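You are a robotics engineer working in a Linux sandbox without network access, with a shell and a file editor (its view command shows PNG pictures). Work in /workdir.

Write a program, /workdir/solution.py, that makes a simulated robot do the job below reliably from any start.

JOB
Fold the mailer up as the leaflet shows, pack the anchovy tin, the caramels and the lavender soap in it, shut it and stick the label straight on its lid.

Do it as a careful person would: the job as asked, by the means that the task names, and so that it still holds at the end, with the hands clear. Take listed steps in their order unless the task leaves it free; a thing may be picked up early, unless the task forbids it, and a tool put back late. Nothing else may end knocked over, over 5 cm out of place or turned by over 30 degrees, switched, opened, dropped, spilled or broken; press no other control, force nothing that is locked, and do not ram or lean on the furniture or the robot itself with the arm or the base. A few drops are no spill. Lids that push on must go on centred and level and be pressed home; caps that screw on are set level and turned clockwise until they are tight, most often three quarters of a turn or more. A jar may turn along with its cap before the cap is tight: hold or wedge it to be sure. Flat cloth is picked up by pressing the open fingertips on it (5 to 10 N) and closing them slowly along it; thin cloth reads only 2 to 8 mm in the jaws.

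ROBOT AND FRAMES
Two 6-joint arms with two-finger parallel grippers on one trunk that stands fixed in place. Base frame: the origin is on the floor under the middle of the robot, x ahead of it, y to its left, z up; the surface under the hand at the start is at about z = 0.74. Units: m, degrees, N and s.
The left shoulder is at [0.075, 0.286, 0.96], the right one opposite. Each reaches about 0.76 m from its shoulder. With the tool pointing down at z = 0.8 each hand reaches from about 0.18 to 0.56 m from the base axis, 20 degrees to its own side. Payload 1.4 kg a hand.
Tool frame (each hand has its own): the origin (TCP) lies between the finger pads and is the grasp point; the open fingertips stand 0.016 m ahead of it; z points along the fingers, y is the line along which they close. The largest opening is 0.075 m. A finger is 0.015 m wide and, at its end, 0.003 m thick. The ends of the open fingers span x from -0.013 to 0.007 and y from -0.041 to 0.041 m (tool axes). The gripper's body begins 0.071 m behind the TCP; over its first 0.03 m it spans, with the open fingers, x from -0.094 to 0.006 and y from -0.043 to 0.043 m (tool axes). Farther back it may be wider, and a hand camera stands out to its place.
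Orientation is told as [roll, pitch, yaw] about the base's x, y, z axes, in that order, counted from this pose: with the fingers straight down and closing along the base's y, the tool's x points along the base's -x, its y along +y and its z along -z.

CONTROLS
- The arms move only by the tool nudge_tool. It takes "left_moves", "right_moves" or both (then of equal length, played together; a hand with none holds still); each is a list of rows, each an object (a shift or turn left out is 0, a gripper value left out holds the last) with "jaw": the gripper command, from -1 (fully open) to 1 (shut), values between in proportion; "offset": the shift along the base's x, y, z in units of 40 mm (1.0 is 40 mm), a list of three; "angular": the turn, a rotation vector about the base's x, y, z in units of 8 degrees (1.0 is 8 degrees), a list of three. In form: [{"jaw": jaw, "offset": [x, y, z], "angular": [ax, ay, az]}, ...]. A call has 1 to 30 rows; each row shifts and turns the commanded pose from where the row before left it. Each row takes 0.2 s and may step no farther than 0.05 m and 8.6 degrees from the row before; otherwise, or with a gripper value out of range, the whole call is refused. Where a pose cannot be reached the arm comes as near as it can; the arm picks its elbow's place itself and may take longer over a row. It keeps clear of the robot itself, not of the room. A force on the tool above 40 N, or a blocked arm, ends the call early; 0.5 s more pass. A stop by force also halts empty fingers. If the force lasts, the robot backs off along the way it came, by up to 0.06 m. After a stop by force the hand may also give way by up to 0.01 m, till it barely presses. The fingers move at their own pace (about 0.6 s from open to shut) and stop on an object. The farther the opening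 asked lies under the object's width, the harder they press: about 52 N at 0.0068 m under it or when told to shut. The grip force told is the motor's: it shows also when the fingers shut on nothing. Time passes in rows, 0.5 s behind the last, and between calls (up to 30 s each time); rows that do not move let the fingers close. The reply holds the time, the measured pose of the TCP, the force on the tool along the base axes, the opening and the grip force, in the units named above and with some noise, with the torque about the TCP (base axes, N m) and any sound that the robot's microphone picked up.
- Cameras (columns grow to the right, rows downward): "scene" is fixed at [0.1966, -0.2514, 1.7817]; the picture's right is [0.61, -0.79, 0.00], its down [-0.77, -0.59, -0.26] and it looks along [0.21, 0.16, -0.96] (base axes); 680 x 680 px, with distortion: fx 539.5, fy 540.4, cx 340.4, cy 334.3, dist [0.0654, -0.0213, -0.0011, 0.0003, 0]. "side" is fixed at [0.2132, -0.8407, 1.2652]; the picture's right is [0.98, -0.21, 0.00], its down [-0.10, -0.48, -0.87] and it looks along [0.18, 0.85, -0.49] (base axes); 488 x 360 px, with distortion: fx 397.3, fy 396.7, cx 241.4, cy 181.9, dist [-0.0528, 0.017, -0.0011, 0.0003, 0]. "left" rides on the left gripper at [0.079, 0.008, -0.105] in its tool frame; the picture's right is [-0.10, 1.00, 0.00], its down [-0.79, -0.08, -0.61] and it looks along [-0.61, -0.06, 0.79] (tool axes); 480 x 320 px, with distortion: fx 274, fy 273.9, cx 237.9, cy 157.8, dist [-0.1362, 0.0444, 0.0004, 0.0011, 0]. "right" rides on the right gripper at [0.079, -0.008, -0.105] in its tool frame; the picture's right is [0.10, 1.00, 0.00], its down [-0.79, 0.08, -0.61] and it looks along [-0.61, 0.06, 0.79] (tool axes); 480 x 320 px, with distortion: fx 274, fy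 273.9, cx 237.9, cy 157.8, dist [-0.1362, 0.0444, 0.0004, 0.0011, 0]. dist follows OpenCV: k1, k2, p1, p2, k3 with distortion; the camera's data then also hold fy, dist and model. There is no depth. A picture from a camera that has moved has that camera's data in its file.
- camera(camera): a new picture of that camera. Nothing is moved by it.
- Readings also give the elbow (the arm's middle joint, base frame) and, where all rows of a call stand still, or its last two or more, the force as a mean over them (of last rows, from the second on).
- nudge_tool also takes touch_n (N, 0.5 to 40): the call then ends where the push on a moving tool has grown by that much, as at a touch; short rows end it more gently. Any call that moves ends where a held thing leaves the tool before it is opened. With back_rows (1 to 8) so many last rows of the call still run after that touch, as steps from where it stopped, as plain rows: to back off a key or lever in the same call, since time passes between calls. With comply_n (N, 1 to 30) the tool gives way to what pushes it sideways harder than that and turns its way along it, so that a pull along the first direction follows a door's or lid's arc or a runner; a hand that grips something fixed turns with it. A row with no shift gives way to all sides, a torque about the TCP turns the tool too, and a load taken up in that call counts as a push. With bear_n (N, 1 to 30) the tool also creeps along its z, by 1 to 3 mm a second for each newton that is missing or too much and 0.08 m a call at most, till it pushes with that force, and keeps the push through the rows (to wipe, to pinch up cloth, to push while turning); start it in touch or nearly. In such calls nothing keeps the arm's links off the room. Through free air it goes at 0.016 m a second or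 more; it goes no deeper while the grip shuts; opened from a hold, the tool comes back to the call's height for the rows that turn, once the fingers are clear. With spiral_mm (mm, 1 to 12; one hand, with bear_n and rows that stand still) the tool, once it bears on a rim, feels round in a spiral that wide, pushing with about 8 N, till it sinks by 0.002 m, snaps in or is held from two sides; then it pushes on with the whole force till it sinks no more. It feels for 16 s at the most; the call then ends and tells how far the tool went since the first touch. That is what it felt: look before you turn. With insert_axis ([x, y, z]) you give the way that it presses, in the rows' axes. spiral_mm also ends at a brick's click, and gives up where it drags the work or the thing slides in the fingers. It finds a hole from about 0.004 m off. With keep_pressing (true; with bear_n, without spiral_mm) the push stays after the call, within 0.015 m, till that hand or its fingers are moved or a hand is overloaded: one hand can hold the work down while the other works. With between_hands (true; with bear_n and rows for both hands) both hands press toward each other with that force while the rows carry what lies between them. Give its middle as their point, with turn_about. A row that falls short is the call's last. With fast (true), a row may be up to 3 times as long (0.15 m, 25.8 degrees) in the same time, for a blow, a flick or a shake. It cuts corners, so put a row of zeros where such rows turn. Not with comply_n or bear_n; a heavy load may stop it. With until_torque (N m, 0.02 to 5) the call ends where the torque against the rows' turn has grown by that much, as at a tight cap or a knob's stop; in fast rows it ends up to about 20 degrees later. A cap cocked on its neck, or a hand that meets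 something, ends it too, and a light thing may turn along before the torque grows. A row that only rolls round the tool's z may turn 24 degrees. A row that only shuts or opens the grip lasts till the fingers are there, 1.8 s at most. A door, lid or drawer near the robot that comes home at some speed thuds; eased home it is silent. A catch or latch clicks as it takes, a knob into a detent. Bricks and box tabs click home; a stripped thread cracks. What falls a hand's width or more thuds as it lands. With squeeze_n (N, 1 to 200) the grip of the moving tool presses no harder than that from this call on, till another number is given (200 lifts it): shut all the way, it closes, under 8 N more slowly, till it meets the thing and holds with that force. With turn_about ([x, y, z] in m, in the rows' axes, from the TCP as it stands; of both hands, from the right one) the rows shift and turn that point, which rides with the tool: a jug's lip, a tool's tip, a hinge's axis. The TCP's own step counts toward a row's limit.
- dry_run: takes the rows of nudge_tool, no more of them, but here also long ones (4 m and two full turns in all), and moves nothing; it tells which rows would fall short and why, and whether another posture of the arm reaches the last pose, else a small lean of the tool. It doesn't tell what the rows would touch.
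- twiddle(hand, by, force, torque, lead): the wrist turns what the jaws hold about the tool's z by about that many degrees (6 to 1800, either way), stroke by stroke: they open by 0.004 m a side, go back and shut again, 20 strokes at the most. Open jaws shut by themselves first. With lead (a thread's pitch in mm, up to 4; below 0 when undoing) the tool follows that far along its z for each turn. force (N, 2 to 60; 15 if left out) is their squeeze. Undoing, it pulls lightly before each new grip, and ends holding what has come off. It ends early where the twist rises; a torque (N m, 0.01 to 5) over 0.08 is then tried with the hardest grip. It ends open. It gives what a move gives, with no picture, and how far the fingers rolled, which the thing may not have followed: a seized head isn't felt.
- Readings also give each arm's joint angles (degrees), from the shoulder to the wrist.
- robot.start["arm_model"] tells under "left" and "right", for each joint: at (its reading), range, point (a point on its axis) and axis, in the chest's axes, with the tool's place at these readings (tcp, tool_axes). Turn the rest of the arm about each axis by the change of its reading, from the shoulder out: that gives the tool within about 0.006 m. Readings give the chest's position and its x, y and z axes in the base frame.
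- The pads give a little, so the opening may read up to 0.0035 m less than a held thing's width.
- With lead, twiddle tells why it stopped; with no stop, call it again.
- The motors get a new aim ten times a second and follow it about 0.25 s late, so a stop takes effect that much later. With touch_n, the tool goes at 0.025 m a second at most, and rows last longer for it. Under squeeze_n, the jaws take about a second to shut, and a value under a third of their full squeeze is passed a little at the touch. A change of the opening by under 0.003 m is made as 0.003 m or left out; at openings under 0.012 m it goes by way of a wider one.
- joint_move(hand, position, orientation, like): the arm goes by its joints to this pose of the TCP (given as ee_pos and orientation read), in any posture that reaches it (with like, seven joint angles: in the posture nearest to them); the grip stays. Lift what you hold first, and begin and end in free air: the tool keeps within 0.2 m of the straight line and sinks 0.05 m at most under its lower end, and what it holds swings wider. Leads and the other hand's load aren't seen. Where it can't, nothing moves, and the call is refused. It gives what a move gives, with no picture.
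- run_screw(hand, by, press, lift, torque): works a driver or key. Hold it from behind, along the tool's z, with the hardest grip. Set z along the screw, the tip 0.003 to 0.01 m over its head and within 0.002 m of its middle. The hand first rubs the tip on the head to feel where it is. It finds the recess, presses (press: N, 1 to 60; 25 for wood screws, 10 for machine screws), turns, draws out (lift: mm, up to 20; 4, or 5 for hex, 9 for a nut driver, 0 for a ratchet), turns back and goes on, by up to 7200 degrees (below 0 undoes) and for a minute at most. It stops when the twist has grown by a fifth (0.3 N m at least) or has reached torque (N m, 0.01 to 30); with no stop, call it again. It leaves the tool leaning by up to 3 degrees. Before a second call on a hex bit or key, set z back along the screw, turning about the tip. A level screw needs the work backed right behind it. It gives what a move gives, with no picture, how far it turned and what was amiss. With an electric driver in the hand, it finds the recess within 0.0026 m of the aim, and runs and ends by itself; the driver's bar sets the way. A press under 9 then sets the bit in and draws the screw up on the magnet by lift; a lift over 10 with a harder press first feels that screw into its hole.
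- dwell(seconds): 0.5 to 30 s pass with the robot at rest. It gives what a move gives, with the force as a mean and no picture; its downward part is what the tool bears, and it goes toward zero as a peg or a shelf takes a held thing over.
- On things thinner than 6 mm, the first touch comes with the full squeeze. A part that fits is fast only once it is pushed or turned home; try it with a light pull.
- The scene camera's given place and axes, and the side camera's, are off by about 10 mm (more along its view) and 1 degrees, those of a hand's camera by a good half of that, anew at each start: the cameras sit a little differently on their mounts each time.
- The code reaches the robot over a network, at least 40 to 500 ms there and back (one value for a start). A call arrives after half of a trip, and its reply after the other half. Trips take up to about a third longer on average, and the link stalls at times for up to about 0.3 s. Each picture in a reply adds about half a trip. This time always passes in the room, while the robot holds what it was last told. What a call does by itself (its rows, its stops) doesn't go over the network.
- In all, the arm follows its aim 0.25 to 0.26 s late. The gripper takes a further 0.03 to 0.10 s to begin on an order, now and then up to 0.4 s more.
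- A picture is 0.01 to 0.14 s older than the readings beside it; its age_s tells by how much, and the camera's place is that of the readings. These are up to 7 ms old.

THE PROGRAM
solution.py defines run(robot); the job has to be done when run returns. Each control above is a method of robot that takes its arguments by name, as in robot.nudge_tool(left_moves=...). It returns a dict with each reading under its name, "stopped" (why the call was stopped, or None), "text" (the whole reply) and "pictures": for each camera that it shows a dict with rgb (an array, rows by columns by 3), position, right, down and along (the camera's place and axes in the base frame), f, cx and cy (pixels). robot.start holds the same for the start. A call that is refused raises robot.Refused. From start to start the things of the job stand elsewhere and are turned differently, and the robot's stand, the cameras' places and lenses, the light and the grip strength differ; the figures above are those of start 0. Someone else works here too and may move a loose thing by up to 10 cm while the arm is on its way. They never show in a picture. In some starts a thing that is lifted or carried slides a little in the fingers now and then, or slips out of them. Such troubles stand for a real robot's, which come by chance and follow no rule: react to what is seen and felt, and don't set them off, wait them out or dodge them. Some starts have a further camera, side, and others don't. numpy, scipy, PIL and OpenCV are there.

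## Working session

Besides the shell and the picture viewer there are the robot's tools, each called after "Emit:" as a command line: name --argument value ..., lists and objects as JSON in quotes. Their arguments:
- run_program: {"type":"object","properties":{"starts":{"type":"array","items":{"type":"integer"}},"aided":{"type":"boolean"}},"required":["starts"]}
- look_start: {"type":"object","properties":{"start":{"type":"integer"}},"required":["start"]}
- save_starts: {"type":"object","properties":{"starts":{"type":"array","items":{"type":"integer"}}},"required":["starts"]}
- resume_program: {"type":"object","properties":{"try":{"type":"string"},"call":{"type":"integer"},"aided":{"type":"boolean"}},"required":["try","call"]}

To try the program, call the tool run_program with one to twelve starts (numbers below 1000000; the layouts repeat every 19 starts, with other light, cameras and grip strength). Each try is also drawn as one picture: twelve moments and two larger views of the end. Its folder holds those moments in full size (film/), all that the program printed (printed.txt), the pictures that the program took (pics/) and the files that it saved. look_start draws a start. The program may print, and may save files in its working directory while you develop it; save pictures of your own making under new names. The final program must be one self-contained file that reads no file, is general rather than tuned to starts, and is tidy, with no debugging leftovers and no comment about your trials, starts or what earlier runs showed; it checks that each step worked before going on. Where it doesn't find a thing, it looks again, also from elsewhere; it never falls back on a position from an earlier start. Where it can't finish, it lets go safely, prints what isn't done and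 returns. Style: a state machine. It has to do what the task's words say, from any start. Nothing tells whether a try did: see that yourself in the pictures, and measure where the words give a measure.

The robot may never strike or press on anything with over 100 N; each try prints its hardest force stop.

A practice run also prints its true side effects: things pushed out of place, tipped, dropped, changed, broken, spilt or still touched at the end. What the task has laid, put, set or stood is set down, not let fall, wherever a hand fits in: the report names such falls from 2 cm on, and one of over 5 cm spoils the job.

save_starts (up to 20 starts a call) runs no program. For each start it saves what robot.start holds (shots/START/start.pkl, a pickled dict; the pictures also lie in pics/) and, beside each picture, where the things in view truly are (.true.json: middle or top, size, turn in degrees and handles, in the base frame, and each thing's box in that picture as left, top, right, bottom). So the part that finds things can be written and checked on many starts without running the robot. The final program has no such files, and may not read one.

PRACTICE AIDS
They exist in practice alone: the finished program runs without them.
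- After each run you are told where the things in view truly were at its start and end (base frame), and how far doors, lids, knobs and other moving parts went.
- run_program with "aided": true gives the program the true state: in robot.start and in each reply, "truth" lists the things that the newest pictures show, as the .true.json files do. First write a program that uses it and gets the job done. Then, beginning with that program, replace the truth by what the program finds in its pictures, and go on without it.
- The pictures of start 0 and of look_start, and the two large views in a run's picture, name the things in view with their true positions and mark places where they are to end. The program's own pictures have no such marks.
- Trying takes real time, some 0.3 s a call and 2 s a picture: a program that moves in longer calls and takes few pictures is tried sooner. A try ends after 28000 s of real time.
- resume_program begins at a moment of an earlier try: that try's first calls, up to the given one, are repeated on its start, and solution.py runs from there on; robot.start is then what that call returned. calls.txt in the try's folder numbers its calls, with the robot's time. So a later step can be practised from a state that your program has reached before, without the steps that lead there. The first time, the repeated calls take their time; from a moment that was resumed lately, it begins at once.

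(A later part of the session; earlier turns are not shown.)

```bash
cd /workdir; cat src/c_sight.py
```

```text
# ---------------------------------------------------------------- seeing

class Part:
    """A convex piece of a thing, with marks along its edges at which pictures are measured."""

    def __init__(self, thing, name, outline, thickness, pose=np.eye(4), creases=()):
        self.thing, self.name, self.thickness, self.pose = thing, name, thickness, pose
        outline = outline[cv2.convexHull(outline.astype(np.float32), returnPoints=False)[:, 0]]
        sides = np.roll(outline, -1, 0) - outline
        outward = unit(np.c_[sides[:, 1], -sides[:, 0], 0 * sides[:, 0]])
        cut = [thing == "mailer" and not any(abs((a + side / 2 - p[:2]) @ out[:2]) < 1e-4 for p, out in creases)
               for a, side in zip(outline, sides)]
        planes = np.r_[[[0, 0, -1, 0], [0, 0, 1, -thickness]], np.c_[outward, -(outward[:, :2] * outline).sum(1)]]
        self.planes, self.cut = np.resize(planes, (10, 4)), np.resize([False, False] + cut, 10)
        self.corners = np.r_[np.c_[outline, [0] * len(outline)], np.c_[outline, [thickness] * len(outline)]]
        marks = [(*(a + unit(side) * along), 0, *out, is_cut) for a, side, out, is_cut in zip(outline, sides, outward, cut)
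                 for along in np.linspace(0.005, length(side) - 0.005, int(length(side) / 0.008))]
        self.marks = np.array([m for m in marks if not (name == "lid" and m[0] > 0.205 or name == "front" and abs(m[1]) < 0.014)])


def make_parts():
    parts = [Part("mailer", name, outline, CARD, creases=[p[1:3] for n, p in PANELS.items() if p[0] and name in (n, p[0])])
             for name, (_, _, _, outline) in PANELS.items()]
    parts += [Part(name, name, rectangle(*good["size"][:2]), good["size"][2]) for name, good in GOODS.items()]
    parts += [Part("feeder", "block", FEEDER, FEEDER_TOP - 0.002), Part("feeder", "label", LABEL, 0.0002, frame(FEEDER_TOP * UP))]
    parts += [Part("label", "label", LABEL, 0.0002)]
    return parts + [Part("leaflet", "drawing", rectangle(0.046, 0.064) + [up, y], 0.0002, LEAFLET)
                    for up in (0.066, 0.195) for y in np.linspace(-0.157, 0.157, 5)]


PARTS = make_parts()
# For each thing: weights on red, green, blue and a constant that all give more than zero on it,
# weights that make it stand out from what is around it, and the least step that these make at its edge.
COLOURS = {
    "mailer": ([[-1.8, 0, 1, -0.06], [0, -1.22, 1, -0.03]], [-0.25, -0.75, 1], 0.13),
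    "anchovy tin": ([[1, 0, -1.7, -0.1], [-0.62, 1, 0, 0]], [0.5, 0.5, -1], 0.2),
    "caramels": ([[1, -1.55, 0, -0.08], [1, 0, -1.4, 0]], [1, -1, 0], 0.2),
    "lavender soap": ([[0, -1.17, 1, -0.05], [1, -0.97, 0, 0]], [0.5, -1, 0.5], 0.1),
    "feeder": ([[-1, -1, -1, 2.1], [1.9, 0, -1, 0.05], [-1, 0, 0.98, 0]], [1, 0, 0], 0.25),
    "label": ([[1, 0, 0, -0.6]], [1, 0, 0], 0.25),
    "leaflet": ([[-1.14, 0, 1, -0.02], [0, -1.04, 1, 0]], [-1, 0, 1], 0.1),
}
TEAL = [[-1.35, 1, 0, -0.03], [0, 1, -0.8, 0], [-1.35, 0, 1, 0]]
GRID = 0.003


def twist(point, axis):
    """Velocity at the origin and spin of a turn about an axis through a point."""
    return np.concatenate([np.cross(point, axis), axis], -1)


def cast(origin, rays, planes):
    """For each ray, the first part that it meets (-1 for none) and the plane of that part."""
    slope = (rays.astype(np.float32) @ planes[..., :3].reshape(-1, 3).T.astype(np.float32)).reshape(len(rays), -1, 10)
    way = -(planes @ np.r_[origin, 1]).astype(np.float32) / (slope + np.float32(1e-12))
    entries = np.where(slope < 0, way, -np.inf)
    entry = entries.max(-1)
    entry[(entry > np.where(slope < 0, np.inf, way).min(-1)) | (entry < 0)] = np.inf
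    each, first = np.arange(len(rays)), entry.argmin(1)
    return np.where(np.isfinite(entry[each, first]), first, -1), entries[each, first].argmax(-1)


class View:
    """A picture in which the table has its true colour, with what the robot hides in it."""

    def __init__(self, camera, picture, hands):
        self.camera, self.size = camera, np.array(picture["rgb"].shape[1::-1])
        self.focal, self.middle = np.array([picture["f"], picture["fy"]]), np.array([picture["cx"], picture["cy"]])
        self.dist = np.array(picture["dist"], float)
        axes = Rotation.from_matrix(np.transpose([picture[k] for k in ("right", "down", "along")])).as_matrix()
        self.told = frame(picture["position"], axes)
        if camera in HANDS:
            arm = hands[camera]
            self.joints, self.mount = (arm.q, arm.weight(arm.q), arm.play), inverse(arm.chain(arm.q)[0]) @ self.told
        rgb = picture["rgb"].astype(np.float32)
        table = self.sample(rgb, self.pixels(self.told, plane(0.3, 0.65, -0.55, 0.55, TABLE, 0.008))).reshape(-1, 3)
        table = table[(table.max(1) < 1.5 * table.min(1)) & (table.min(1) > 80)]
        table = np.percentile(table, 60, axis=0) if len(table) > 40 else np.array([190, 181, 167])
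        self.rgb = rgb * np.float32([1.05, 1.0, 0.92] / table)
        self.hidden, self.shades = np.zeros(rgb.shape[:2], np.float32), {}

    def pixels(self, pose, points):
        local = (points - pose[:3, 3]) @ pose[:3, :3]
        x, y = np.moveaxis(local[..., :2] / np.maximum(local[..., 2:], 1e-3), -1, 0)
        k1, k2, p1, p2, k3 = self.dist
        r2 = x * x + y * y
        swell = 1 + r2 * (k1 + r2 * (k2 + r2 * k3))
        bent = np.stack([x * swell + 2 * p1 * x * y + p2 * (r2 + 2 * x * x), y * swell + p1 * (r2 + 2 * y * y) + 2 * p2 * x * y], -1)
        return np.where((r2 < 2.8)[..., None] & (local[..., 2:] > 0.01), bent * self.focal + self.middle, -999.0)

    def rays(self, pose, pixels):
        flat = cv2.undistortPoints(((pixels - self.middle) / self.focal).reshape(-1, 1, 2), np.eye(3), self.dist)[:, 0]
        return np.c_[flat, np.ones(len(flat))] @ pose[:3, :3].T

    @staticmethod
    def sample(image, pixels, outside=0.0):
        return cv2.remap(image, pixels.astype(np.float32), None, cv2.INTER_LINEAR, borderValue=(outside,) * 3)

    def hide(self, pose, balls, radii):
        for ball, radius, pixel in zip(balls - pose[:3, 3], radii, self.pixels(pose, balls)):
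            if pixel[0] > -900 and length(ball) > radius + 0.03:
                size = self.focal[0] * radius * length(ball) / (ball @ pose[:3, 2]) ** 2
                cv2.circle(self.hidden, (int(pixel[0]), int(pixel[1])), int(size + 3), 1.0, -1)

    def clear(self, pixels):
        return (self.sample(self.hidden, pixels[None], 1.0)[0] < 0.01) & ((pixels > 4) & (pixels < self.size - 5)).all(1)

    def coloured(self, tests):
        tests = np.array(tests, np.float32)
        return (self.rgb @ tests[:, :3].T + tests[:, 3] > 0).all(-1).astype(np.float32)

    def edges(self, thing, pixels, across, thin, reach):
        """How far along its normal the nearest edge, or thin line, lies from each pixel; NaN if none is within reach."""
        _, weights, least = COLOURS[thing]
        if thing not in self.shades:
            self.shades[thing] = self.rgb @ np.float32(weights)
        steps = np.arange(-int(reach.max()) - 4, int(reach.max()) + 4.1, 0.5)
        lines, along = pixels[:, None] + steps[:, None] * across[:, None], across[:, None, ::-1] * [1, -1]
        shade = sum(self.sample(self.shades[thing], lines + k * along, np.nan) for k in (-1.3, 0, 1.3)) / 3

        def at(k):
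            return shade[:, 6 + k:shade.shape[1] - 6 + k]

        thin, steps = thin[:, None], steps[7:-7]
        strength = np.where(thin, (at(-5) + at(5)) / 2 - at(0), at(-2) - at(2))
        real = np.where(thin, np.minimum(at(-6), at(6)) - at(0) > 0.6 * least,
                        (at(-5) - at(5) > least) & (at(5) < 0.6 * at(-5)) & (strength > 0.3 * (at(-5) - at(5))))
        before, peak, after = strength[:, :-2], strength[:, 1:-1], strength[:, 2:]
        distance = np.where(real[:, 1:-1] & (peak >= before) & (peak > after), abs(steps), np.inf)
        best = np.arange(len(pixels)), distance.argmin(1)
        offset = steps[best[1]] + 0.25 * (before - after)[best] / np.minimum((before + after - 2 * peak)[best], -1e-6)
        found = distance[best] <= reach
        return np.where(found & self.clear(pixels + np.where(found, offset, 0)[:, None] * across), offset, np.nan)


def plane(near, far, right, left, height, step=GRID):
    """A grid of points on a level plane."""
    x, y = np.meshgrid(np.arange(near, far, step), np.arange(right, left, step), indexing="ij")
    return np.stack([x, y, np.full(x.shape, height)], -1)


def spans(sizes):
    ends = np.cumsum(list(sizes.values()))
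    return {name: slice(end - size, end) for (name, size), end in zip(sizes.items(), ends)}


# What is estimated: the errors of arms and cameras and the places of things, which last from look to look;
# and for one look, the creases and what else is amiss in each picture (pose, and width of edges).
CAMERAS = ("scene", "side") + HANDS
STATE = spans({"left": 36, "right": 36, "scene": 6, "side": 6, **{name: 3 for name in COLOURS}, "creases": len(CREASES),
               **{camera + " picture": 7 for camera in CAMERAS}})
LASTING, WHOLE = STATE["creases"].start, STATE["right picture"].stop
PICTURE_DOUBT = {camera: [0.0003] * 3 + [0.003 if camera in HANDS else 0.0001] * 3 + [0.3] for camera in CAMERAS}


class Sight:
    """Keeps track of where the things are, and of the errors of arms and cameras, by fitting edges to pictures."""

    def __init__(self, hands):
        self.hands = hands
        self.cameras = [c for c in CAMERAS if c in hands.robot.start["pictures"]]
        self.state = np.zeros(WHOLE)
        sizes = np.r_[ERROR_SIZES, ERROR_SIZES, ([0.012] * 3 + [0.014] * 3) * 2, [0.01] * 3 * len(COLOURS)]
        self.doubt = np.diag(sizes ** 2)
        self.heights = {}  # of the things that are known and lie still
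        self.root = "floor"  # the panel that lies on the table

    def pose(self, thing, state=None):
        x, y, yaw = (self.state if state is None else state)[STATE[thing]]
        return frame([x, y, self.heights[thing]], turn(yaw * UP))

    def suppose(self, thing, pose, shift=0.0, swing=0.0):
        """Take a thing to have gone to a pose, give or take a shift and a swing in degrees."""
        span = STATE[thing]
        self.state[span], self.heights[thing] = (pose[0, 3], pose[1, 3], np.radians(heading(pose))), pose[2, 3]
        self.doubt[span, span] += np.diag([shift, shift, np.radians(swing)]) ** 2

    def spread(self, thing):
        return np.sqrt(np.trace(self.doubt[STATE[thing], STATE[thing]][:2, :2]))

    def view(self, camera, picture=None):
        view = View(camera, picture or self.hands.picture(camera), self.hands)
        pose = self.camera(view, self.state)[0]
        view.hide(pose, np.c_[[0.11] * 21, np.linspace(-0.5, 0.5, 21), [0.83] * 21], [0.055] * 21)
        for hand, arm in self.hands.arms.items():
            q = arm.q + arm.joint_errors(arm.errors, arm.q, arm.weight(arm.q), arm.play)
            points = arm.chain(q)[1]
            balls = np.vstack([balls_at(arm, q, arm.opening), np.linspace(points[1], points[2], 5)])
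            view.hide(pose, place(arm.foot(arm.errors), balls), np.r_[RADII, [0.05] * 5] + (0.002 if hand == camera else 0.005))
        return view

    def camera(self, view, state):
        """A camera's pose, and the twist that each number of the state gives it."""
        twists, span, own = np.zeros((WHOLE, 6)), STATE[view.camera], STATE[view.camera + " picture"]
        errors = state[span]
        if view.camera in HANDS:
            arm, (q, weight, play) = self.hands[view.camera], view.joints
            pose = arm.true_pose(errors, *view.joints) @ view.mount @ frame(errors[30:33], turn(errors[33:]))
            joints = twist(*arm.chain(q + arm.joint_errors(errors, *view.joints))[1:])
            twists[span][:30] = np.vstack([joints * np.reshape(k, (-1, 1)) for k in (1, q - arm.middle, weight, play)] + [np.eye(6)])
        else:
            pose = view.told @ frame(errors[:3], turn(errors[3:]))
        pose = pose @ frame(state[own][:3], turn(state[own][3:6]))
        twists[span][-6:] = twists[own][:6] = np.vstack([np.c_[pose[:3, :3].T, np.zeros((3, 3))], twist(pose[:3, 3], pose[:3, :3].T)])
        return pose, twists

    def parts(self, state):
        """The parts that lie still, their poses, and the twist that each number of the state gives them."""
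        parts = [part for part in PARTS if part.thing in self.heights and part.thing != "leaflet"]
        things = {name: self.pose(name, state) for name in self.heights}
        panels = folded(dict(zip(CREASES, np.degrees(state[STATE["creases"]]))))
        base = things.get("mailer", np.eye(4)) @ inverse(panels[self.root])
        poses = np.array([base @ panels[p.name] if p.thing == "mailer" else things[p.thing] @ p.pose for p in parts])
        creases = np.array([twist(place(base @ panels[c], PANELS[c][1]), (base @ panels[c])[:3, :3] @ np.cross(PANELS[c][2], UP))
                            for c in CREASES])
        twists = np.zeros((len(parts), WHOLE, 6))
        for part, own in zip(parts, twists):
            own[STATE[part.thing]] = np.eye(6)[0], np.eye(6)[1], twist(things[part.thing][:3, 3], UP)
            if part.thing == "mailer":
                own[STATE["creases"]] = creases * [[(c in hinges(part.name)) - (c in hinges(self.root))] for c in CREASES]
        return parts, poses, twists

    def marks(self, view, state, placed, wanted):
        """The marks of the wanted parts that a picture should show as an edge of their colour, or as a thin line in it."""
        (parts, poses, twists), (camera, camera_twists) = placed, self.camera(view, state)
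        found = []
        for k, (part, pose) in enumerate(zip(parts, poses)):
            if wanted(part):
                eye, points, outward = place(inverse(pose), camera[:3, 3]), part.marks[:, :3], part.marks[:, 3:6]
                facing = ((eye - points) * outward).sum(1) > 0
                near = ~facing if part.thing in GOODS else np.full(len(points), eye[2] > 0)
                found.append(np.c_[place(pose, points + np.outer(near, part.thickness * UP)),
                                   place(pose, points + np.outer(~near, part.thickness * UP)), outward @ pose[:3, :3].T,
                                   np.cross(outward, UP) @ pose[:3, :3].T, facing * part.marks[:, 6], [k] * len(points)])
        found = np.vstack(found)
        found = found[view.clear(view.pixels(camera, found[:, :3]))]
        if not len(found):
            return None
        points, behind, outward, along, cut, owner = *np.split(found[:, :12], 4, 1), found[:, 12] > 0, found[:, 13].astype(int)
        pixels = view.pixels(camera, points)
        slopes = np.stack([view.pixels(camera, points + step) - pixels for step in 1e-4 * np.eye(3)], 1) / 1e-4
        across = unit(np.einsum("ni,nij->nj", along, slopes))[:, ::-1] * [1, -1]
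        pull = np.einsum("nij,nj->ni", slopes, across)
        way = np.sign((pull * outward).sum(1))[:, None]
        across, pull = across * way, pull * way
        width = cut * (pull * (behind - points)).sum(1)
        probes = np.c_[np.tile([-2.5, -0.8, 1.0, 3.0], (len(points), 1)), width / 2, width + 2.5]
        planes = np.array([part.planes @ inverse(pose) for part, pose in zip(parts, poses)])
        met, face = cast(camera[:3, 3], view.rays(camera, pixels[:, None] + probes[..., None] * across[:, None]), planes)
        met, face = met.reshape(probes.shape), face.reshape(probes.shape)
        kinds = np.array([p.thing + " block" * (p.name == "block") for p in parts] + [""])
        tinted = (kinds[met] == kinds[owner, None]) & ~np.array([p.cut for p in parts])[met, face]
        inside = tinted[:, 0] & tinted[:, 1] & (met[:, 1] == owner)
        thin = inside & (width > 0.7) & (width < 4) & (met[:, 4] == owner) & tinted[:, 5]
        seen = thin | inside & ~tinted[:, 2] & ~tinted[:, 3]
        seen &= (kinds[owner] != "feeder") | (kinds[met[:, 3]] == "feeder block")
        points, pixels = np.where(thin[:, None], (points + behind) / 2, points), pixels + (thin * width / 2)[:, None] * across
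        wrench = np.c_[pull, np.cross(points, pull)][seen]
        rows = np.einsum("nkj,nj->nk", twists[owner[seen]], wrench) - wrench @ camera_twists.T
        rows[:, STATE[view.camera + " picture"].stop - 1] = ~thin[seen]
        return {"view": view, "pixels": pixels[seen], "across": across[seen], "thin": thin[seen], "rows": rows,
                "state": state.copy(), "thing": kinds[owner[seen]], "part": np.array([p.name for p in parts])[owner[seen]],
                "noise": np.hypot(0.25, length(pull[seen]) * np.where(kinds[owner[seen]] == "mailer", 0.0004, 0.0008))}

    def misses(self, marks, state, reach):
        """How far from its place at this state each mark is seen."""
        bias = STATE[marks["view"].camera + " picture"].stop - 1
        shift = marks["rows"] @ (state - marks["state"]) + marks["rows"][:, bias] * marks["state"][bias]
        pixels, misses = marks["pixels"] + shift[:, None] * marks["across"], np.empty(len(shift))
        for thing in set(marks["thing"]):
            own = marks["thing"] == thing
            misses[own] = marks["view"].edges(thing, pixels[own], marks["across"][own], marks["thin"][own], reach[own])
        return misses

    def all_marks(self, views, state, wanted):
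        placed = self.parts(state)
        return [m for m in (self.marks(view, state, placed, wanted) for view in views) if m and len(m["rows"])]

    def fit(self, views, things, slack):
        """Fit the state to pictures; slack holds how many degrees each crease may be off.

        Gives the state, its covariance, and for each mark its camera, thing, part and whether the picture agrees.
        """
        first = self.state.copy()
        first[STATE["creases"].stop:] = 0
        prior = np.diag(np.concatenate([np.zeros(LASTING), np.radians(slack)] + [PICTURE_DOUBT[c] for c in CAMERAS]) ** 2)
        prior[:LASTING, :LASTING] = self.doubt
        root, state, doubt = np.linalg.cholesky(prior), first, prior
        for k in range(9):
            if k in (0, 2, 4, 6):
                marks = self.all_marks(views, state, lambda part: part.thing in things and part.name != "block")
                if not marks:
                    return first, prior, []
                rows, noise = (np.concatenate([m[key] for m in marks]) for key in ("rows", "noise"))
                scaled = rows @ root
                widest = length(scaled)
            spread = np.maximum(np.sqrt(((rows @ doubt) * rows).sum(1)), widest * 0.55 ** k * (k < 7))
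            reach = np.split(np.minimum(2.5 * spread + 2.5, 45), np.cumsum([len(m["rows"]) for m in marks])[:-1])
            misses = np.concatenate([self.misses(m, state, r) for m, r in zip(marks, reach)])
            seen, misses = np.isfinite(misses), np.nan_to_num(misses)
            target = misses + rows @ (state - first)
            for scale in (1.0, 0.5, 0.25):
                size = np.hypot(noise, 0.7 * scale * spread * (k < 7))
                weights = seen / (1 + (misses / (2 * size)) ** 2) ** 2 / (5 * size ** 2)
                inner = np.linalg.inv(np.eye(WHOLE) + (scaled.T * weights) @ scaled)
                state = first + root @ inner @ (scaled.T @ (weights * target))
                misses = target - rows @ (state - first)
            doubt = root @ inner @ root.T
        agreed = seen & (abs(misses) < 0.6 + 2.5 * noise)
        labels = [(m["view"].camera, thing, part) for m in marks for thing, part in zip(m["thing"], m["part"])]
        return state, doubt, [(*label, ok) for label, ok in zip(labels, agreed)]

    def accept(self, state, doubt):
        self.state, self.doubt = state, doubt[:LASTING, :LASTING].copy()
        for hand, arm in self.hands.arms.items():
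            arm.recalibrate(state[STATE[hand]].copy())

    def scan(self, views, creases, angles):
        """For each of these angles, how well the pictures agree with the creases being folded so far."""
        scores, spots = [], [STATE["creases"].start + CREASES.index(c) for c in creases]
        for angle in angles:
            state, score = self.state.copy(), 0.0
            state[spots], state[STATE["creases"].stop:] = np.radians(angle), 0
            for marks in self.all_marks(views, state, lambda part: part.thing == "mailer" and creases[0] in hinges(part.name)):
                swing = abs(marks["rows"][:, spots].sum(1)) * np.radians(angles[1] - angles[0])
                score += np.where(np.isfinite(self.misses(marks, state, 1.5 + 2 * marks["noise"] + swing / 2)), 1, -0.6).sum()
            scores.append(score)
        return np.array(scores)

    def from_above(self, view, tests, grid):
        """A picture laid on a grid: above zero where it has a colour, below where it hasn't, zero where it can't be seen."""
        signs = (2 * view.coloured(tests) - 0.6) * (1 - view.hidden)
        return view.sample(signs, view.pixels(self.camera(view, self.state)[0], grid))

    def outline(self, view, thing, pose, height):
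        """A thing at a pose as a camera would lay it on a level plane: 1 on its colour, -1 round it, else 0."""
        eye, panels = self.camera(view, self.state)[0][:3, 3], folded(dict(zip(CREASES, np.degrees(self.state[STATE["creases"]]))))
        shapes = []
        for part in PARTS:
            if part.thing == thing:
                corners = place(pose @ (panels[part.name] if thing == "mailer" else part.pose), part.corners)
                laid = eye + (corners - eye) * ((eye[2] - height) / np.maximum(eye[2] - corners[:, 2:], 0.4 * (eye[2] - height)))
                shapes.append((np.round((laid - pose[:3, 3])[:, 1::-1] / GRID * 16).astype(np.int32), part.name != "label"))
        half = max(abs(shape).max() for shape, _ in shapes) // 16 + 6
        inside, ring = np.zeros((2, 2 * half + 1, 2 * half + 1), np.uint8)
        for shape, own in shapes:
            cv2.fillConvexPoly(inside, cv2.convexHull(shape + 16 * half), int(own), shift=4)
            cv2.fillConvexPoly(ring, cv2.convexHull(shape + 16 * half), 1, shift=4)
        return 2.0 * np.float32(inside) - cv2.dilate(ring, np.ones((9, 9), np.uint8)), half

    def find(self, views, thing, area, yaws, height=TABLE):
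        """Search an area (near, far, right, left) for a thing. Gives its likeliest pose, and how well it matches."""
        level = height + {"mailer": CARD, "feeder": FEEDER_TOP, "leaflet": 0.0}.get(thing, 0.014)
        border, best = 0.45 if thing in ("mailer", "leaflet") else 0.18, (None, 0.0)
        maps = [self.from_above(view, COLOURS[thing][0], plane(*(np.array(area) + [-border, border] * 2), level)) for view in views]
        margin, middle = round(border / GRID), (np.mean(area[:2]), np.mean(area[2:]))
        for _ in range(2):
            best = (best[0], 0.0)
            for yaw in yaws:
                scores = 0
                for view, signs in zip(views, maps):
                    shape, half = self.outline(view, thing, frame([*middle, height], rz(yaw)), level)
                    shape = np.where(shape > 0, 0.5 / (shape > 0).sum(), shape * 0.5 / (shape < 0).sum()).astype(np.float32)
                    match = cv2.filter2D(signs, -1, shape, borderType=cv2.BORDER_CONSTANT)
                    scores = scores + np.maximum(match[margin:-margin, margin:-margin], 0) ** 2
                x, y = np.unravel_index(scores.argmax(), scores.shape)
                if np.sqrt(scores[x, y]) > best[1]:
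                    best = frame([area[0] + x * GRID, area[2] + y * GRID, height], rz(yaw)), np.sqrt(scores[x, y])
            if best[0] is None:
                break
            middle, yaws = best[0][:2, 3], heading(best[0]) + np.linspace(-1, 1, 9) * (yaws[1] - yaws[0])
        return best

    def table_edges(self, view):
        """The near and side edges of the table that show by their teal border, each as a normal into the table and its offset."""
        edges = []
        for facing, area in ((0, (0.1, 0.42, -0.6, 0.6)), (90, (0.15, 0.85, -0.9, -0.35)), (-90, (0.15, 0.85, 0.4, 0.95))):
            grid = plane(*area, TABLE)
            teal = grid[self.from_above(view, TEAL, grid) > 0.7]
            normals = [rz(facing + a)[:, 0] for a in np.arange(-12, 12.1, 0.5)]
            counts = np.array([np.convolve(np.histogram(teal @ n, 600, (-300 * GRID, 300 * GRID))[0], np.ones(6), "valid") for n in normals])
            k, first = np.unravel_index(counts.argmax(), counts.shape)
            if counts.max() > 220:
                edges.append((normals[k], (first - 301) * GRID))
        return edges

    def find_fingertips(self, hand, views):
        """The open fingers are what stays dark in all of a hand's pictures; their tips tell how its camera is mounted."""
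        view, span, zoom = views[0], slice(STATE[hand].stop - 6, STATE[hand].stop), 4
        bright = cv2.GaussianBlur(np.max([v.rgb.max(-1) for v in views], 0), (0, 0), 0.7)
        for tip in np.array([[0.0065, -0.039, 0.016], [0.0065, 0.039, 0.016]]):
            def pixel(errors):
                return view.pixels(view.mount @ frame(errors[:3], turn(errors[3:])), tip)

            expected = pixel(self.state[span])
            left, top = np.int32(expected - 36)
            window = cv2.resize(bright[top:top + 100, left:left + 72], None, fx=zoom, fy=zoom)
            dark = window < (np.percentile(window[-20 * zoom:], 15) + np.median(window[:30 * zoom])) / 2
            _, blobs, sizes, _ = cv2.connectedComponentsWithStats(dark.astype(np.uint8))
            down, right = np.nonzero(blobs == 1 + sizes[1:, 4].argmax())
            seen = np.array([right[down < down.min() + 3 * zoom].mean() + 0.5, down.min()]) / zoom - 0.5 + [left, top]
            rows = np.zeros((2, LASTING))
            rows[:, span] = np.transpose([pixel(self.state[span] + step) - expected for step in 1e-5 * np.eye(6)]) / 1e-5
            gain = self.doubt @ rows.T @ np.linalg.inv(rows @ self.doubt @ rows.T + 0.7 ** 2 * np.eye(2))
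            if down.min() > zoom:
                self.accept(self.state + np.pad(gain @ (seen - expected), (0, WHOLE - LASTING)), self.doubt - gain @ rows @ self.doubt)
```

```bash
cd /workdir; cat src/f_pack.py src/g_lid.py
```

```text
# ---------------------------------------------------------------- the goods

GRASP = tip_at([-0.003, 0, 0.006], aim(0, 28, 0))  # the tool in the frame of a thing that it holds


def rim(name):
    """Points round a good, in its own frame."""
    corners = rectangle(*GOODS[name]["size"][:2])
    return np.c_[np.vstack([corners, (corners + np.roll(corners, 1, 0)) / 2]), [0.009] * 8]


class Packer(Folder):
    """The moves that carry the goods."""

    def __init__(self, hands):
        super().__init__(hands)
        self.carried, self.stowed = None, set()

    def find_good(self, name, stirred=0.002):
        self.take_views()
        if not self.locate(name, stirred):
            self.seek([name])

    def near_good(self, name, tool):
        """Travel to a pose in a good's frame, and make sure there that it has stayed."""
        hand, aimed = GOODS[name]["hand"], self.sight.pose(name) @ tool
        self.travel(hand, aimed, 0.09, OPEN)
        self.take_views([hand, "scene"])
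        if not self.locate(name, 0.002) or length((self.sight.pose(name) @ tool - aimed)[:3, 3]) > 0.015:
            raise Moved(f"the {name} has moved")

    def grasps(self, name, poses):
        """For poses of a good, the better of the two ways to take it, in its own frame, and the room that this leaves."""
        router, ways = self.router(GOODS[name]["hand"], OPEN, but=[name]), np.array([GRASP, frame(R=rz(180)) @ GRASP])
        rooms = np.array([np.minimum(router.room(poses @ way), router.room(poses @ shifted(way, 0.07 * UP))) for way in ways])
        return ways[rooms.argmax(0)], rooms.max(0)

    def places(self, name, turned=False):
        """Places on the table where a good could lie and be taken, and how much room it would have on a straight way there."""
        here, s = self.sight.pose(name), SIDE[GOODS[name]["hand"]]
        spots = plane(0.2, 0.6, 0.0, 0.64, TABLE, 0.025).reshape(-1, 3) * [1, s, 1]
        spots = spots[np.all([spots @ normal > offset + 0.06 for normal, offset in self.edges + [(AHEAD, 0.1)]], 0)]
        outward = np.degrees(np.arctan2(spots[:, 1] - s * 0.3, spots[:, 0] - 0.06))
        poses = np.array([frame(spot, rz(yaw) if turned else here[:3, :3]) for spot, yaw in zip(spots, outward)])
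        slabs = self.solids(name) + [Slab(self.box @ T, PANELS[panel][3], CARD) for panel, T in self.panels().items()]
        points = np.linspace(place(here, rim(name)), place(poses, rim(name)), 12)
        rooms = np.min([np.minimum(slab.distance(points), slab.distance(points - 0.008 * UP)).min(-1) for slab in slabs], 0)
        fit = (rooms[-1] > 0.03) & (self.grasps(name, poses)[1] > 0.018)
        return poses[fit], rooms[1:, fit].min(0) - min(rooms[0, 0] - 0.002, 0.008)

    def drag(self, name, to):
        """Slide a good along the table, with the fingertips pressed on its top."""
        hand, top = GOODS[name]["hand"], GOODS[name]["size"][2] * UP
        here, router = self.sight.pose(name), self.router(hand, SHUT, but=[name])
        outward = np.degrees(np.arctan2(here[1, 3] - SIDE[hand] * 0.3, here[0, 3] - 0.06))
        axes = [rz(outward + yaw) @ aim(roll, lean, 0) for roll in (0, 70, -70) for yaw in (0, -25, 25, -70, 70) for lean in (25, 35, 12, 48, 0, -15)]
        points = np.vstack([np.linspace(here[:3, 3], to, 6), here[:3, 3] + 0.05 * UP]) + top
        R = max(axes, key=lambda R: min(0.02, router.room([tip_at(p, R) for p in points]).min()))
        self.near_good(name, inverse(here) @ tip_at(here[:3, 3] + top + 0.025 * UP, R))
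        start = self.sight.pose(name)[:3, 3]
        self.hands.go(hand, tip_at(start + top + 0.01 * UP, R), step=0.006, jaw=SHUT, rest=3, squeeze_n=200)
        self.hands.go(hand, tip_at(start + top, R), step=0.004, push=-4 * UP, rest=1)
        self.take_along([hand], np.array([frame(shift) for shift in np.linspace(0, to - start, int(length(to - start) / 0.01) + 3)]))
        self.trace("dragged", hand)
        self.sight.suppose(name, frame(to, here[:3, :3]), 0.004, 10)
        self.let_go(hand, 0.05)
        self.hands.grip(hand, OPEN)
        self.find_good(name)

    def fetch(self, name):
        """Draw a good to where it can be taken, if it can't be where it lies."""
        for _ in range(3):
            here = self.sight.pose(name)
            if self.grasps(name, here[None])[1][0] > 0.008:
                return
            poses, room = self.places(name)
            self.expect(len(poses), f"there is no place to take the {name} from")
            self.drag(name, poses[(length(poses[:, :3, 3] - here[:3, 3]) - 30 * np.minimum(room, 0)).argmin(), :3, 3])

    def holding(self, name):
        return abs(self.hands[GOODS[name]["hand"]].opening - GOODS[name]["size"][1]) < 0.008

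    def pick(self, name):
        hand = GOODS[name]["hand"]
        self.fetch(name)
        grasp = self.grasps(name, self.sight.pose(name)[None])[0][0]
        self.near_good(name, shifted(grasp, 0.035 * UP))
        tool = self.sight.pose(name) @ grasp
        self.hands.go(hand, shifted(tool, 0.022 * UP), tool, step=0.008, rest=1, free=True)
        self.hands.settle(hand)
        self.hands.grip(hand, SHUT, squeeze_n=14)
        self.carried = name
        self.trace(f"gripped {self.hands[hand].opening}", hand)
        self.expect(self.holding(name), f"the {name} isn't in the jaws")
        del self.sight.heights[name]
        self.loads[hand], self.hands.carrying = place(inverse(GRASP), rim(name) * [0.85, 0.75, 1]), True

    def put(self, name, pose, height, lean=0.0):
        """Carry a good at a height and set it down; with a lean, its one long edge comes first."""
        hand, width = GOODS[name]["hand"], GOODS[name]["size"][1]
        tool = pose @ frame(UP * width / 2 * np.sin(np.radians(abs(lean))), rx(lean)) @ GRASP
        self.travel(hand, shifted(tool, 0.008 * UP), height)
        self.expect(self.holding(name), f"the {name} has slipped out")
        self.hands.settle(hand)
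        self.hands.go(hand, tool, step=0.003, push=-1.5 * UP, rest=1)
        self.trace(f"set {self.hands[hand].opening}", hand)
        self.release(hand, width + 0.005)
        self.hands.go(hand, shifted(tool, pose[:3, :3] @ rx(lean) @ (0.025 * UP)), step=0.007)
        self.sight.suppose(name, pose, 0.004, 4)
        self.rise(hand, 0.09)

    def release(self, hand, opening):
        self.hands.carrying = False
        self.loads.pop(hand, None)
        self.hands.grip(hand, jaws_at(min(opening, 0.075)), squeeze_n=200)

    def clear_away(self, name, busy):
        """Move a good away from some points: slide it if there is a free way, else carry it."""
        self.find_good(name)
        for turned in (False, True):
            poses, room = self.places(name, turned)
            apart = length(poses[:, None, :2, 3] - busy[:, :2]).min(1, initial=1.0)
            worth = np.minimum(apart, 0.2) - 0.15 * length(poses[:, :3, 3] - self.sight.pose(name)[:3, 3])
            free = (room > 0) & (apart > 0.11)
            if not turned and free.any():
                return self.drag(name, poses[np.where(free, worth, -1).argmax(), :3, 3])
        self.expect(len(poses), f"there is no place to put the {name} aside")
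        self.pick(name)
        self.put(name, poses[worth.argmax()], 0.035)

    @staticmethod
    def bed(name):
        return frame([0.004, GOODS[name]["bed"], CARD])

    def inside(self, name):
        return name in self.sight.heights and (abs(place(inverse(self.box) @ self.sight.pose(name), rim(name))[:, :2]) < [0.064, 0.096]).all()

    def pack(self, name):
        hand = GOODS[name]["hand"]
        if hand not in self.loads:
            self.find_good(name)
        if not self.inside(name):
            if hand not in self.loads:
                self.pick(name)
            self.approach(hand, self.bed(name) @ shifted(GRASP, 0.085 * UP), 0.095)
            self.put(name, self.box @ self.bed(name), 0.0, GOODS[name]["lean"])
            self.find_good(name, 0.004)
        self.expect(self.inside(name), f"the {name} doesn't lie in the mailer")
        self.stowed.add(name)
        del self.sight.heights[name]


# ---------------------------------------------------------------- the lid and the label

LID_TOP = 0.0657
LABEL_PLACE = frame([0.0, -0.02, LID_TOP])  # as the leaflet shows it from above


def across(tilt, lean=30.0):
    """Axes of the right tool with its jaws across the lid's edge."""
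    return aim(0, tilt, 0) @ DOWN @ aim(90, 0, lean)


class Closer(Packer):
    """The moves that shut the mailer and label it."""

    peeled = labelled = False

    def fold_wing(self, hand, fold):
        s, wing, helper = SIDE[hand], hand + " wing", OTHER[hand]
        swings = [(48, -6, -32), (46, -2, -31), (40, 39, -30)]

        def station(a):
            lid = self.angles["lid"] + np.interp(a, [0, 18, 45, 90, 155], [0, 11, 8, 2, -5])
            T = folded({**self.angles, wing: a, "lid": lid})[wing]
            R = sided(hand, *[np.interp(a, [0, 75, 155], k) for k in zip(*swings)])
            return tip_at(place(T, [0.176, s * 0.129, -0.005]), R), T[:3, 2], np.zeros(3)

        self.press_side(helper, 14, 18, -0.015)
        self.approach(hand, shifted(station(self.angles[wing] - 18)[0], [0, 0.04 * s, 0.01]), 0.12, SHUT)
        self.go(hand, station(self.angles[wing] - 18)[0], step=0.012, rest=1, free=True)
        self.hands.settle(hand)
        force = self.swing(hand, wing, fold, station, 2.0, most=4.5, step=10, gain=100)
        self.set_crease(hand, wing, station, min(force, 1.5))
        self.leave(hand, -0.012 * station(self.angles[wing])[1], 0.06)
        self.lift_off(helper)

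    def crease_tuck(self, fold):
        """Pinch the tuck flap and turn it forward about its crease, while the lid is bent back."""
        def pinched(lid, tuck, depth=0.25):
            T = folded({**self.angles, "lid": lid, "tuck": tuck})["tuck"]
            return tip_at(place(T, [depth, 0.0, CARD / 2]), across(self.angles["back"] - 90 + lid + tuck, 34))

        def bend(*stops):
            for last, stop in zip(stops, stops[1:]):
                marks = np.linspace(last, stop, 7)[1:]
                self.angles.update(lid=stop[0], tuck=stop[1])
                self.follow({"right": [pinched(*m[:2]) for m in marks]}, pushes={"right": [m[2] * AHEAD for m in marks]})
                self.trace(f"bent {stop}", "right")

        self.press_side("left", 14, 20, -0.015)
        self.approach("right", shifted(pinched(self.angles["lid"], self.angles["tuck"], 0.257), -0.1 * LEFT), 0.15, jaws_at(0.04))
        lid, tuck = self.angles["lid"], self.angles["tuck"]
        self.go("right", pinched(lid, tuck), step=0.012, rest=1, free=True)
        self.hands.settle("right")
        self.hands.grip("right", SHUT, squeeze_n=30)
        self.trace(f"pinched {self.hands['right'].opening}", "right")
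        bend((lid, tuck, 0), *[stop for stop in ((-3, 28, 2.2), (-10, 66, 3.0)) if stop[1] > tuck + 10], (-22, fold, 3.4))
        self.hands.call("dwell", seconds=8)
        self.folds["tuck"] = fold
        bend((-22, fold, 3.4), (-8, 78, 1.2), (2, 58, -0.5))
        self.hands.grip("right", jaws_at(0.03), squeeze_n=200)
        self.go("right", pinched(0, 58, 0.305), step=0.015)
        self.lift_off("left")

    def shut_lid(self, tuck):
        """Lead the open right fingertips, one on the tuck flap and one behind the lid.

        The flap is bent no farther than it takes to get it in: its spring holds the lid shut.
        """
        # For each stop: the angles of the lid and the flap; how far (mm) from their crease the one tip lies on the
        # flap, and the other down the lid and off it; and the push (N) down the lid and into it.
        stops = [[0, 44, 38, -26, 16, 0, 0], [2, 63, 36, -14, 16, 1.2, 0], [6, 80, 35, -2, 14, 2.8, -0.3], [9, 96, 34, 12, 7, 3.7, -0.5],
                 [12, tuck - 8, 34, 22, 0, 4, -0.3], [30, tuck - 6, 34, 24, 0, 3.6, 2.0], [45, tuck - 5, 34, 26, 0, 2.8, 2.2],
                 [56, tuck, 34, 27, 0, 2.5, 2.2], [69, tuck, 33, 27, 0, 2, 2.4], [73, 75, 27, 26, 0, 0.5, 3],
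                 [81, 25, 22, 25, 0, 0, 3.5], [91, -8, 22, 24, 0, 0, 7]]

        def station(stop):
            panels = folded({**self.angles, "lid": stop[0], "tuck": stop[1]})
            lead = place(panels["tuck"], [0.2368 + stop[2] / 1000, 0.015, 0])
            trail = place(panels["lid"], [0.2368 - stop[3] / 1000, 0.015, -stop[4] / 1000])
            R = across(np.degrees(np.arctan2(trail[2] - lead[2], trail[0] - lead[0])))
            return tip_at((lead + trail) / 2, R), jaws_at(length(lead - trail)), panels["lid"][:3, :3] @ [-stop[5], 0, stop[6]]

        first, jaw, _ = station(stops[0])
        self.approach("right", first, 0.205, jaw)
        self.hands.settle("right")
        for last, stop in zip(stops, stops[1:]):
            poses, jaws, pushes = zip(*[station(k) for k in np.linspace(last, stop, 5)[1:]])
            self.angles.update(lid=stop[0], tuck=max(stop[1], 90))
            self.follow({"right": poses}, {"right": jaws}, {"right": pushes}, squeeze_n=20)
            self.trace(f"forked {stop[:5]} {self.hands['right'].opening}", "right")
        self.hands.call("dwell", seconds=15)
        self.let_go("right", 0.05)

    def peel_label(self, lean):
        """Pinch the free end of the label and draw it off the feeder."""
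        def at(x, z, tilt):
            return self.sight.pose("feeder") @ tip_at([x, 0, z], across(tilt, lean))

        router = self.router("right", jaws_at(0.03), but=["feeder"])
        tilt = max((50, 56, 62, 68, 45), key=lambda t: min(0.015, router.room([at(-0.075, 0.078, t), at(-0.03, 0.165, t)]).min()))
        aimed = at(-0.075, 0.078, tilt)
        self.travel("right", aimed, 0.11, jaws_at(0.03))
        self.take_views(["right", "scene"])
        if not self.locate("feeder", 0.001) or length((at(-0.075, 0.078, tilt) - aimed)[:3, 3]) > 0.012:
            raise Moved("the label feeder has moved")
        self.hands.go("right", at(-0.06, 0.076, tilt), at(-0.032, 0.073, tilt), step=0.006, rest=1, free=True)
        self.hands.settle("right")
        self.hands.grip("right", SHUT, squeeze_n=20)
        self.trace(f"pinched {self.hands['right'].opening}", "right")
        self.hands.go("right", at(-0.034, 0.095, tilt), at(-0.03, 0.125, tilt), at(-0.03, 0.165, tilt + 5), step=0.005, rest=1)
        self.peeled = True
        self.loads["right"] = place(inverse(tip_at([0, 0, 0], across(90, lean))), [[x, y, 0] for x in (0.03, 0.07) for y in (-0.04, 0.04)])

    def lay_label(self, lean):
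        """Set the far edge of the label on the lid, and lower the rest about it."""
        def arc(a):
            return LABEL_PLACE @ tip_at([0.048 - 0.073 * np.cos(np.radians(a)), 0, 0.073 * np.sin(np.radians(a))], across(55, lean))

        self.approach("right", shifted(arc(42), 0.025 * UP), 0.16)
        self.go("right", shifted(arc(42), 0.008 * UP), step=0.008, rest=1, free=True)
        self.hands.settle("right")
        self.follow({"right": [arc(a) for a in np.linspace(42, 22, 8)]}, rest=1)
        self.follow({"right": [arc(a) for a in np.linspace(22, 3, 8)]}, pushes={"right": -1.5 * UP}, rest=1)
        self.loads.pop("right", None)
        self.go("right", shifted(arc(3), [0.004, 0, 0.006]), step=0.002, jaw=jaws_at(0.014), squeeze_n=200, rest=2)
        self.go("right", shifted(arc(3), [-0.012, 0, 0.008]), step=0.002, rest=2)
        self.go("right", shifted(arc(3), [-0.035, 0, 0.012]), step=0.003, rest=2)

    def dab_label(self, where=LABEL_PLACE):
        """Press the label on all over with the open fingertips, from its far edge to its near one."""
        def at(x, z):
            return where @ tip_at([x, 0, z], aim(0, 12, 0), SPINE)

        self.approach("right", at(0.036, 0.03), 0.11, jaws_at(0.022))
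        for opening in (0.022, 0.066):
            self.go("right", at(0.036, 0.012), jaw=jaws_at(opening), rest=2)
            for x in np.linspace(0.039, -0.041, 8):
                self.follow({"right": [at(x, z) for z in (0.008, 0.003, 0, 0, 0, 0, 0.002, 0.008)]},
                            pushes={"right": [-force * UP for force in (0, 0, 3, 8, 8, 8, 0, 0)]})
        self.rise("right", 0.12)

    def find_label(self):
        """The local pose of the label, if it lies on the lid."""
        self.look(0.002)
        self.sight.suppose("label", self.box @ LABEL_PLACE)
        where = inverse(self.box) @ self.sight.pose("label") if self.locate("label", 0.004) else None
        del self.sight.heights["label"]
        return where if where is not None and length(where[:2, 3]) < 0.06 else None

    def stick_label(self, lean):
        where = self.find_label() if self.peeled and "right" not in self.loads else None
        if where is None:
            if "right" not in self.loads:
                self.peel_label(lean)
            self.lay_label(lean)
            self.go("right", LABEL_PLACE @ tip_at([-0.06, 0, 0.06], across(30, lean)), rest=1, free=True)
            where = self.find_label()
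        self.expect(where is not None, "the label isn't on the lid")
        self.dab_label(frame(where[:3, 3], rz(wrap(heading(where), 90))))
        self.labelled = True
```

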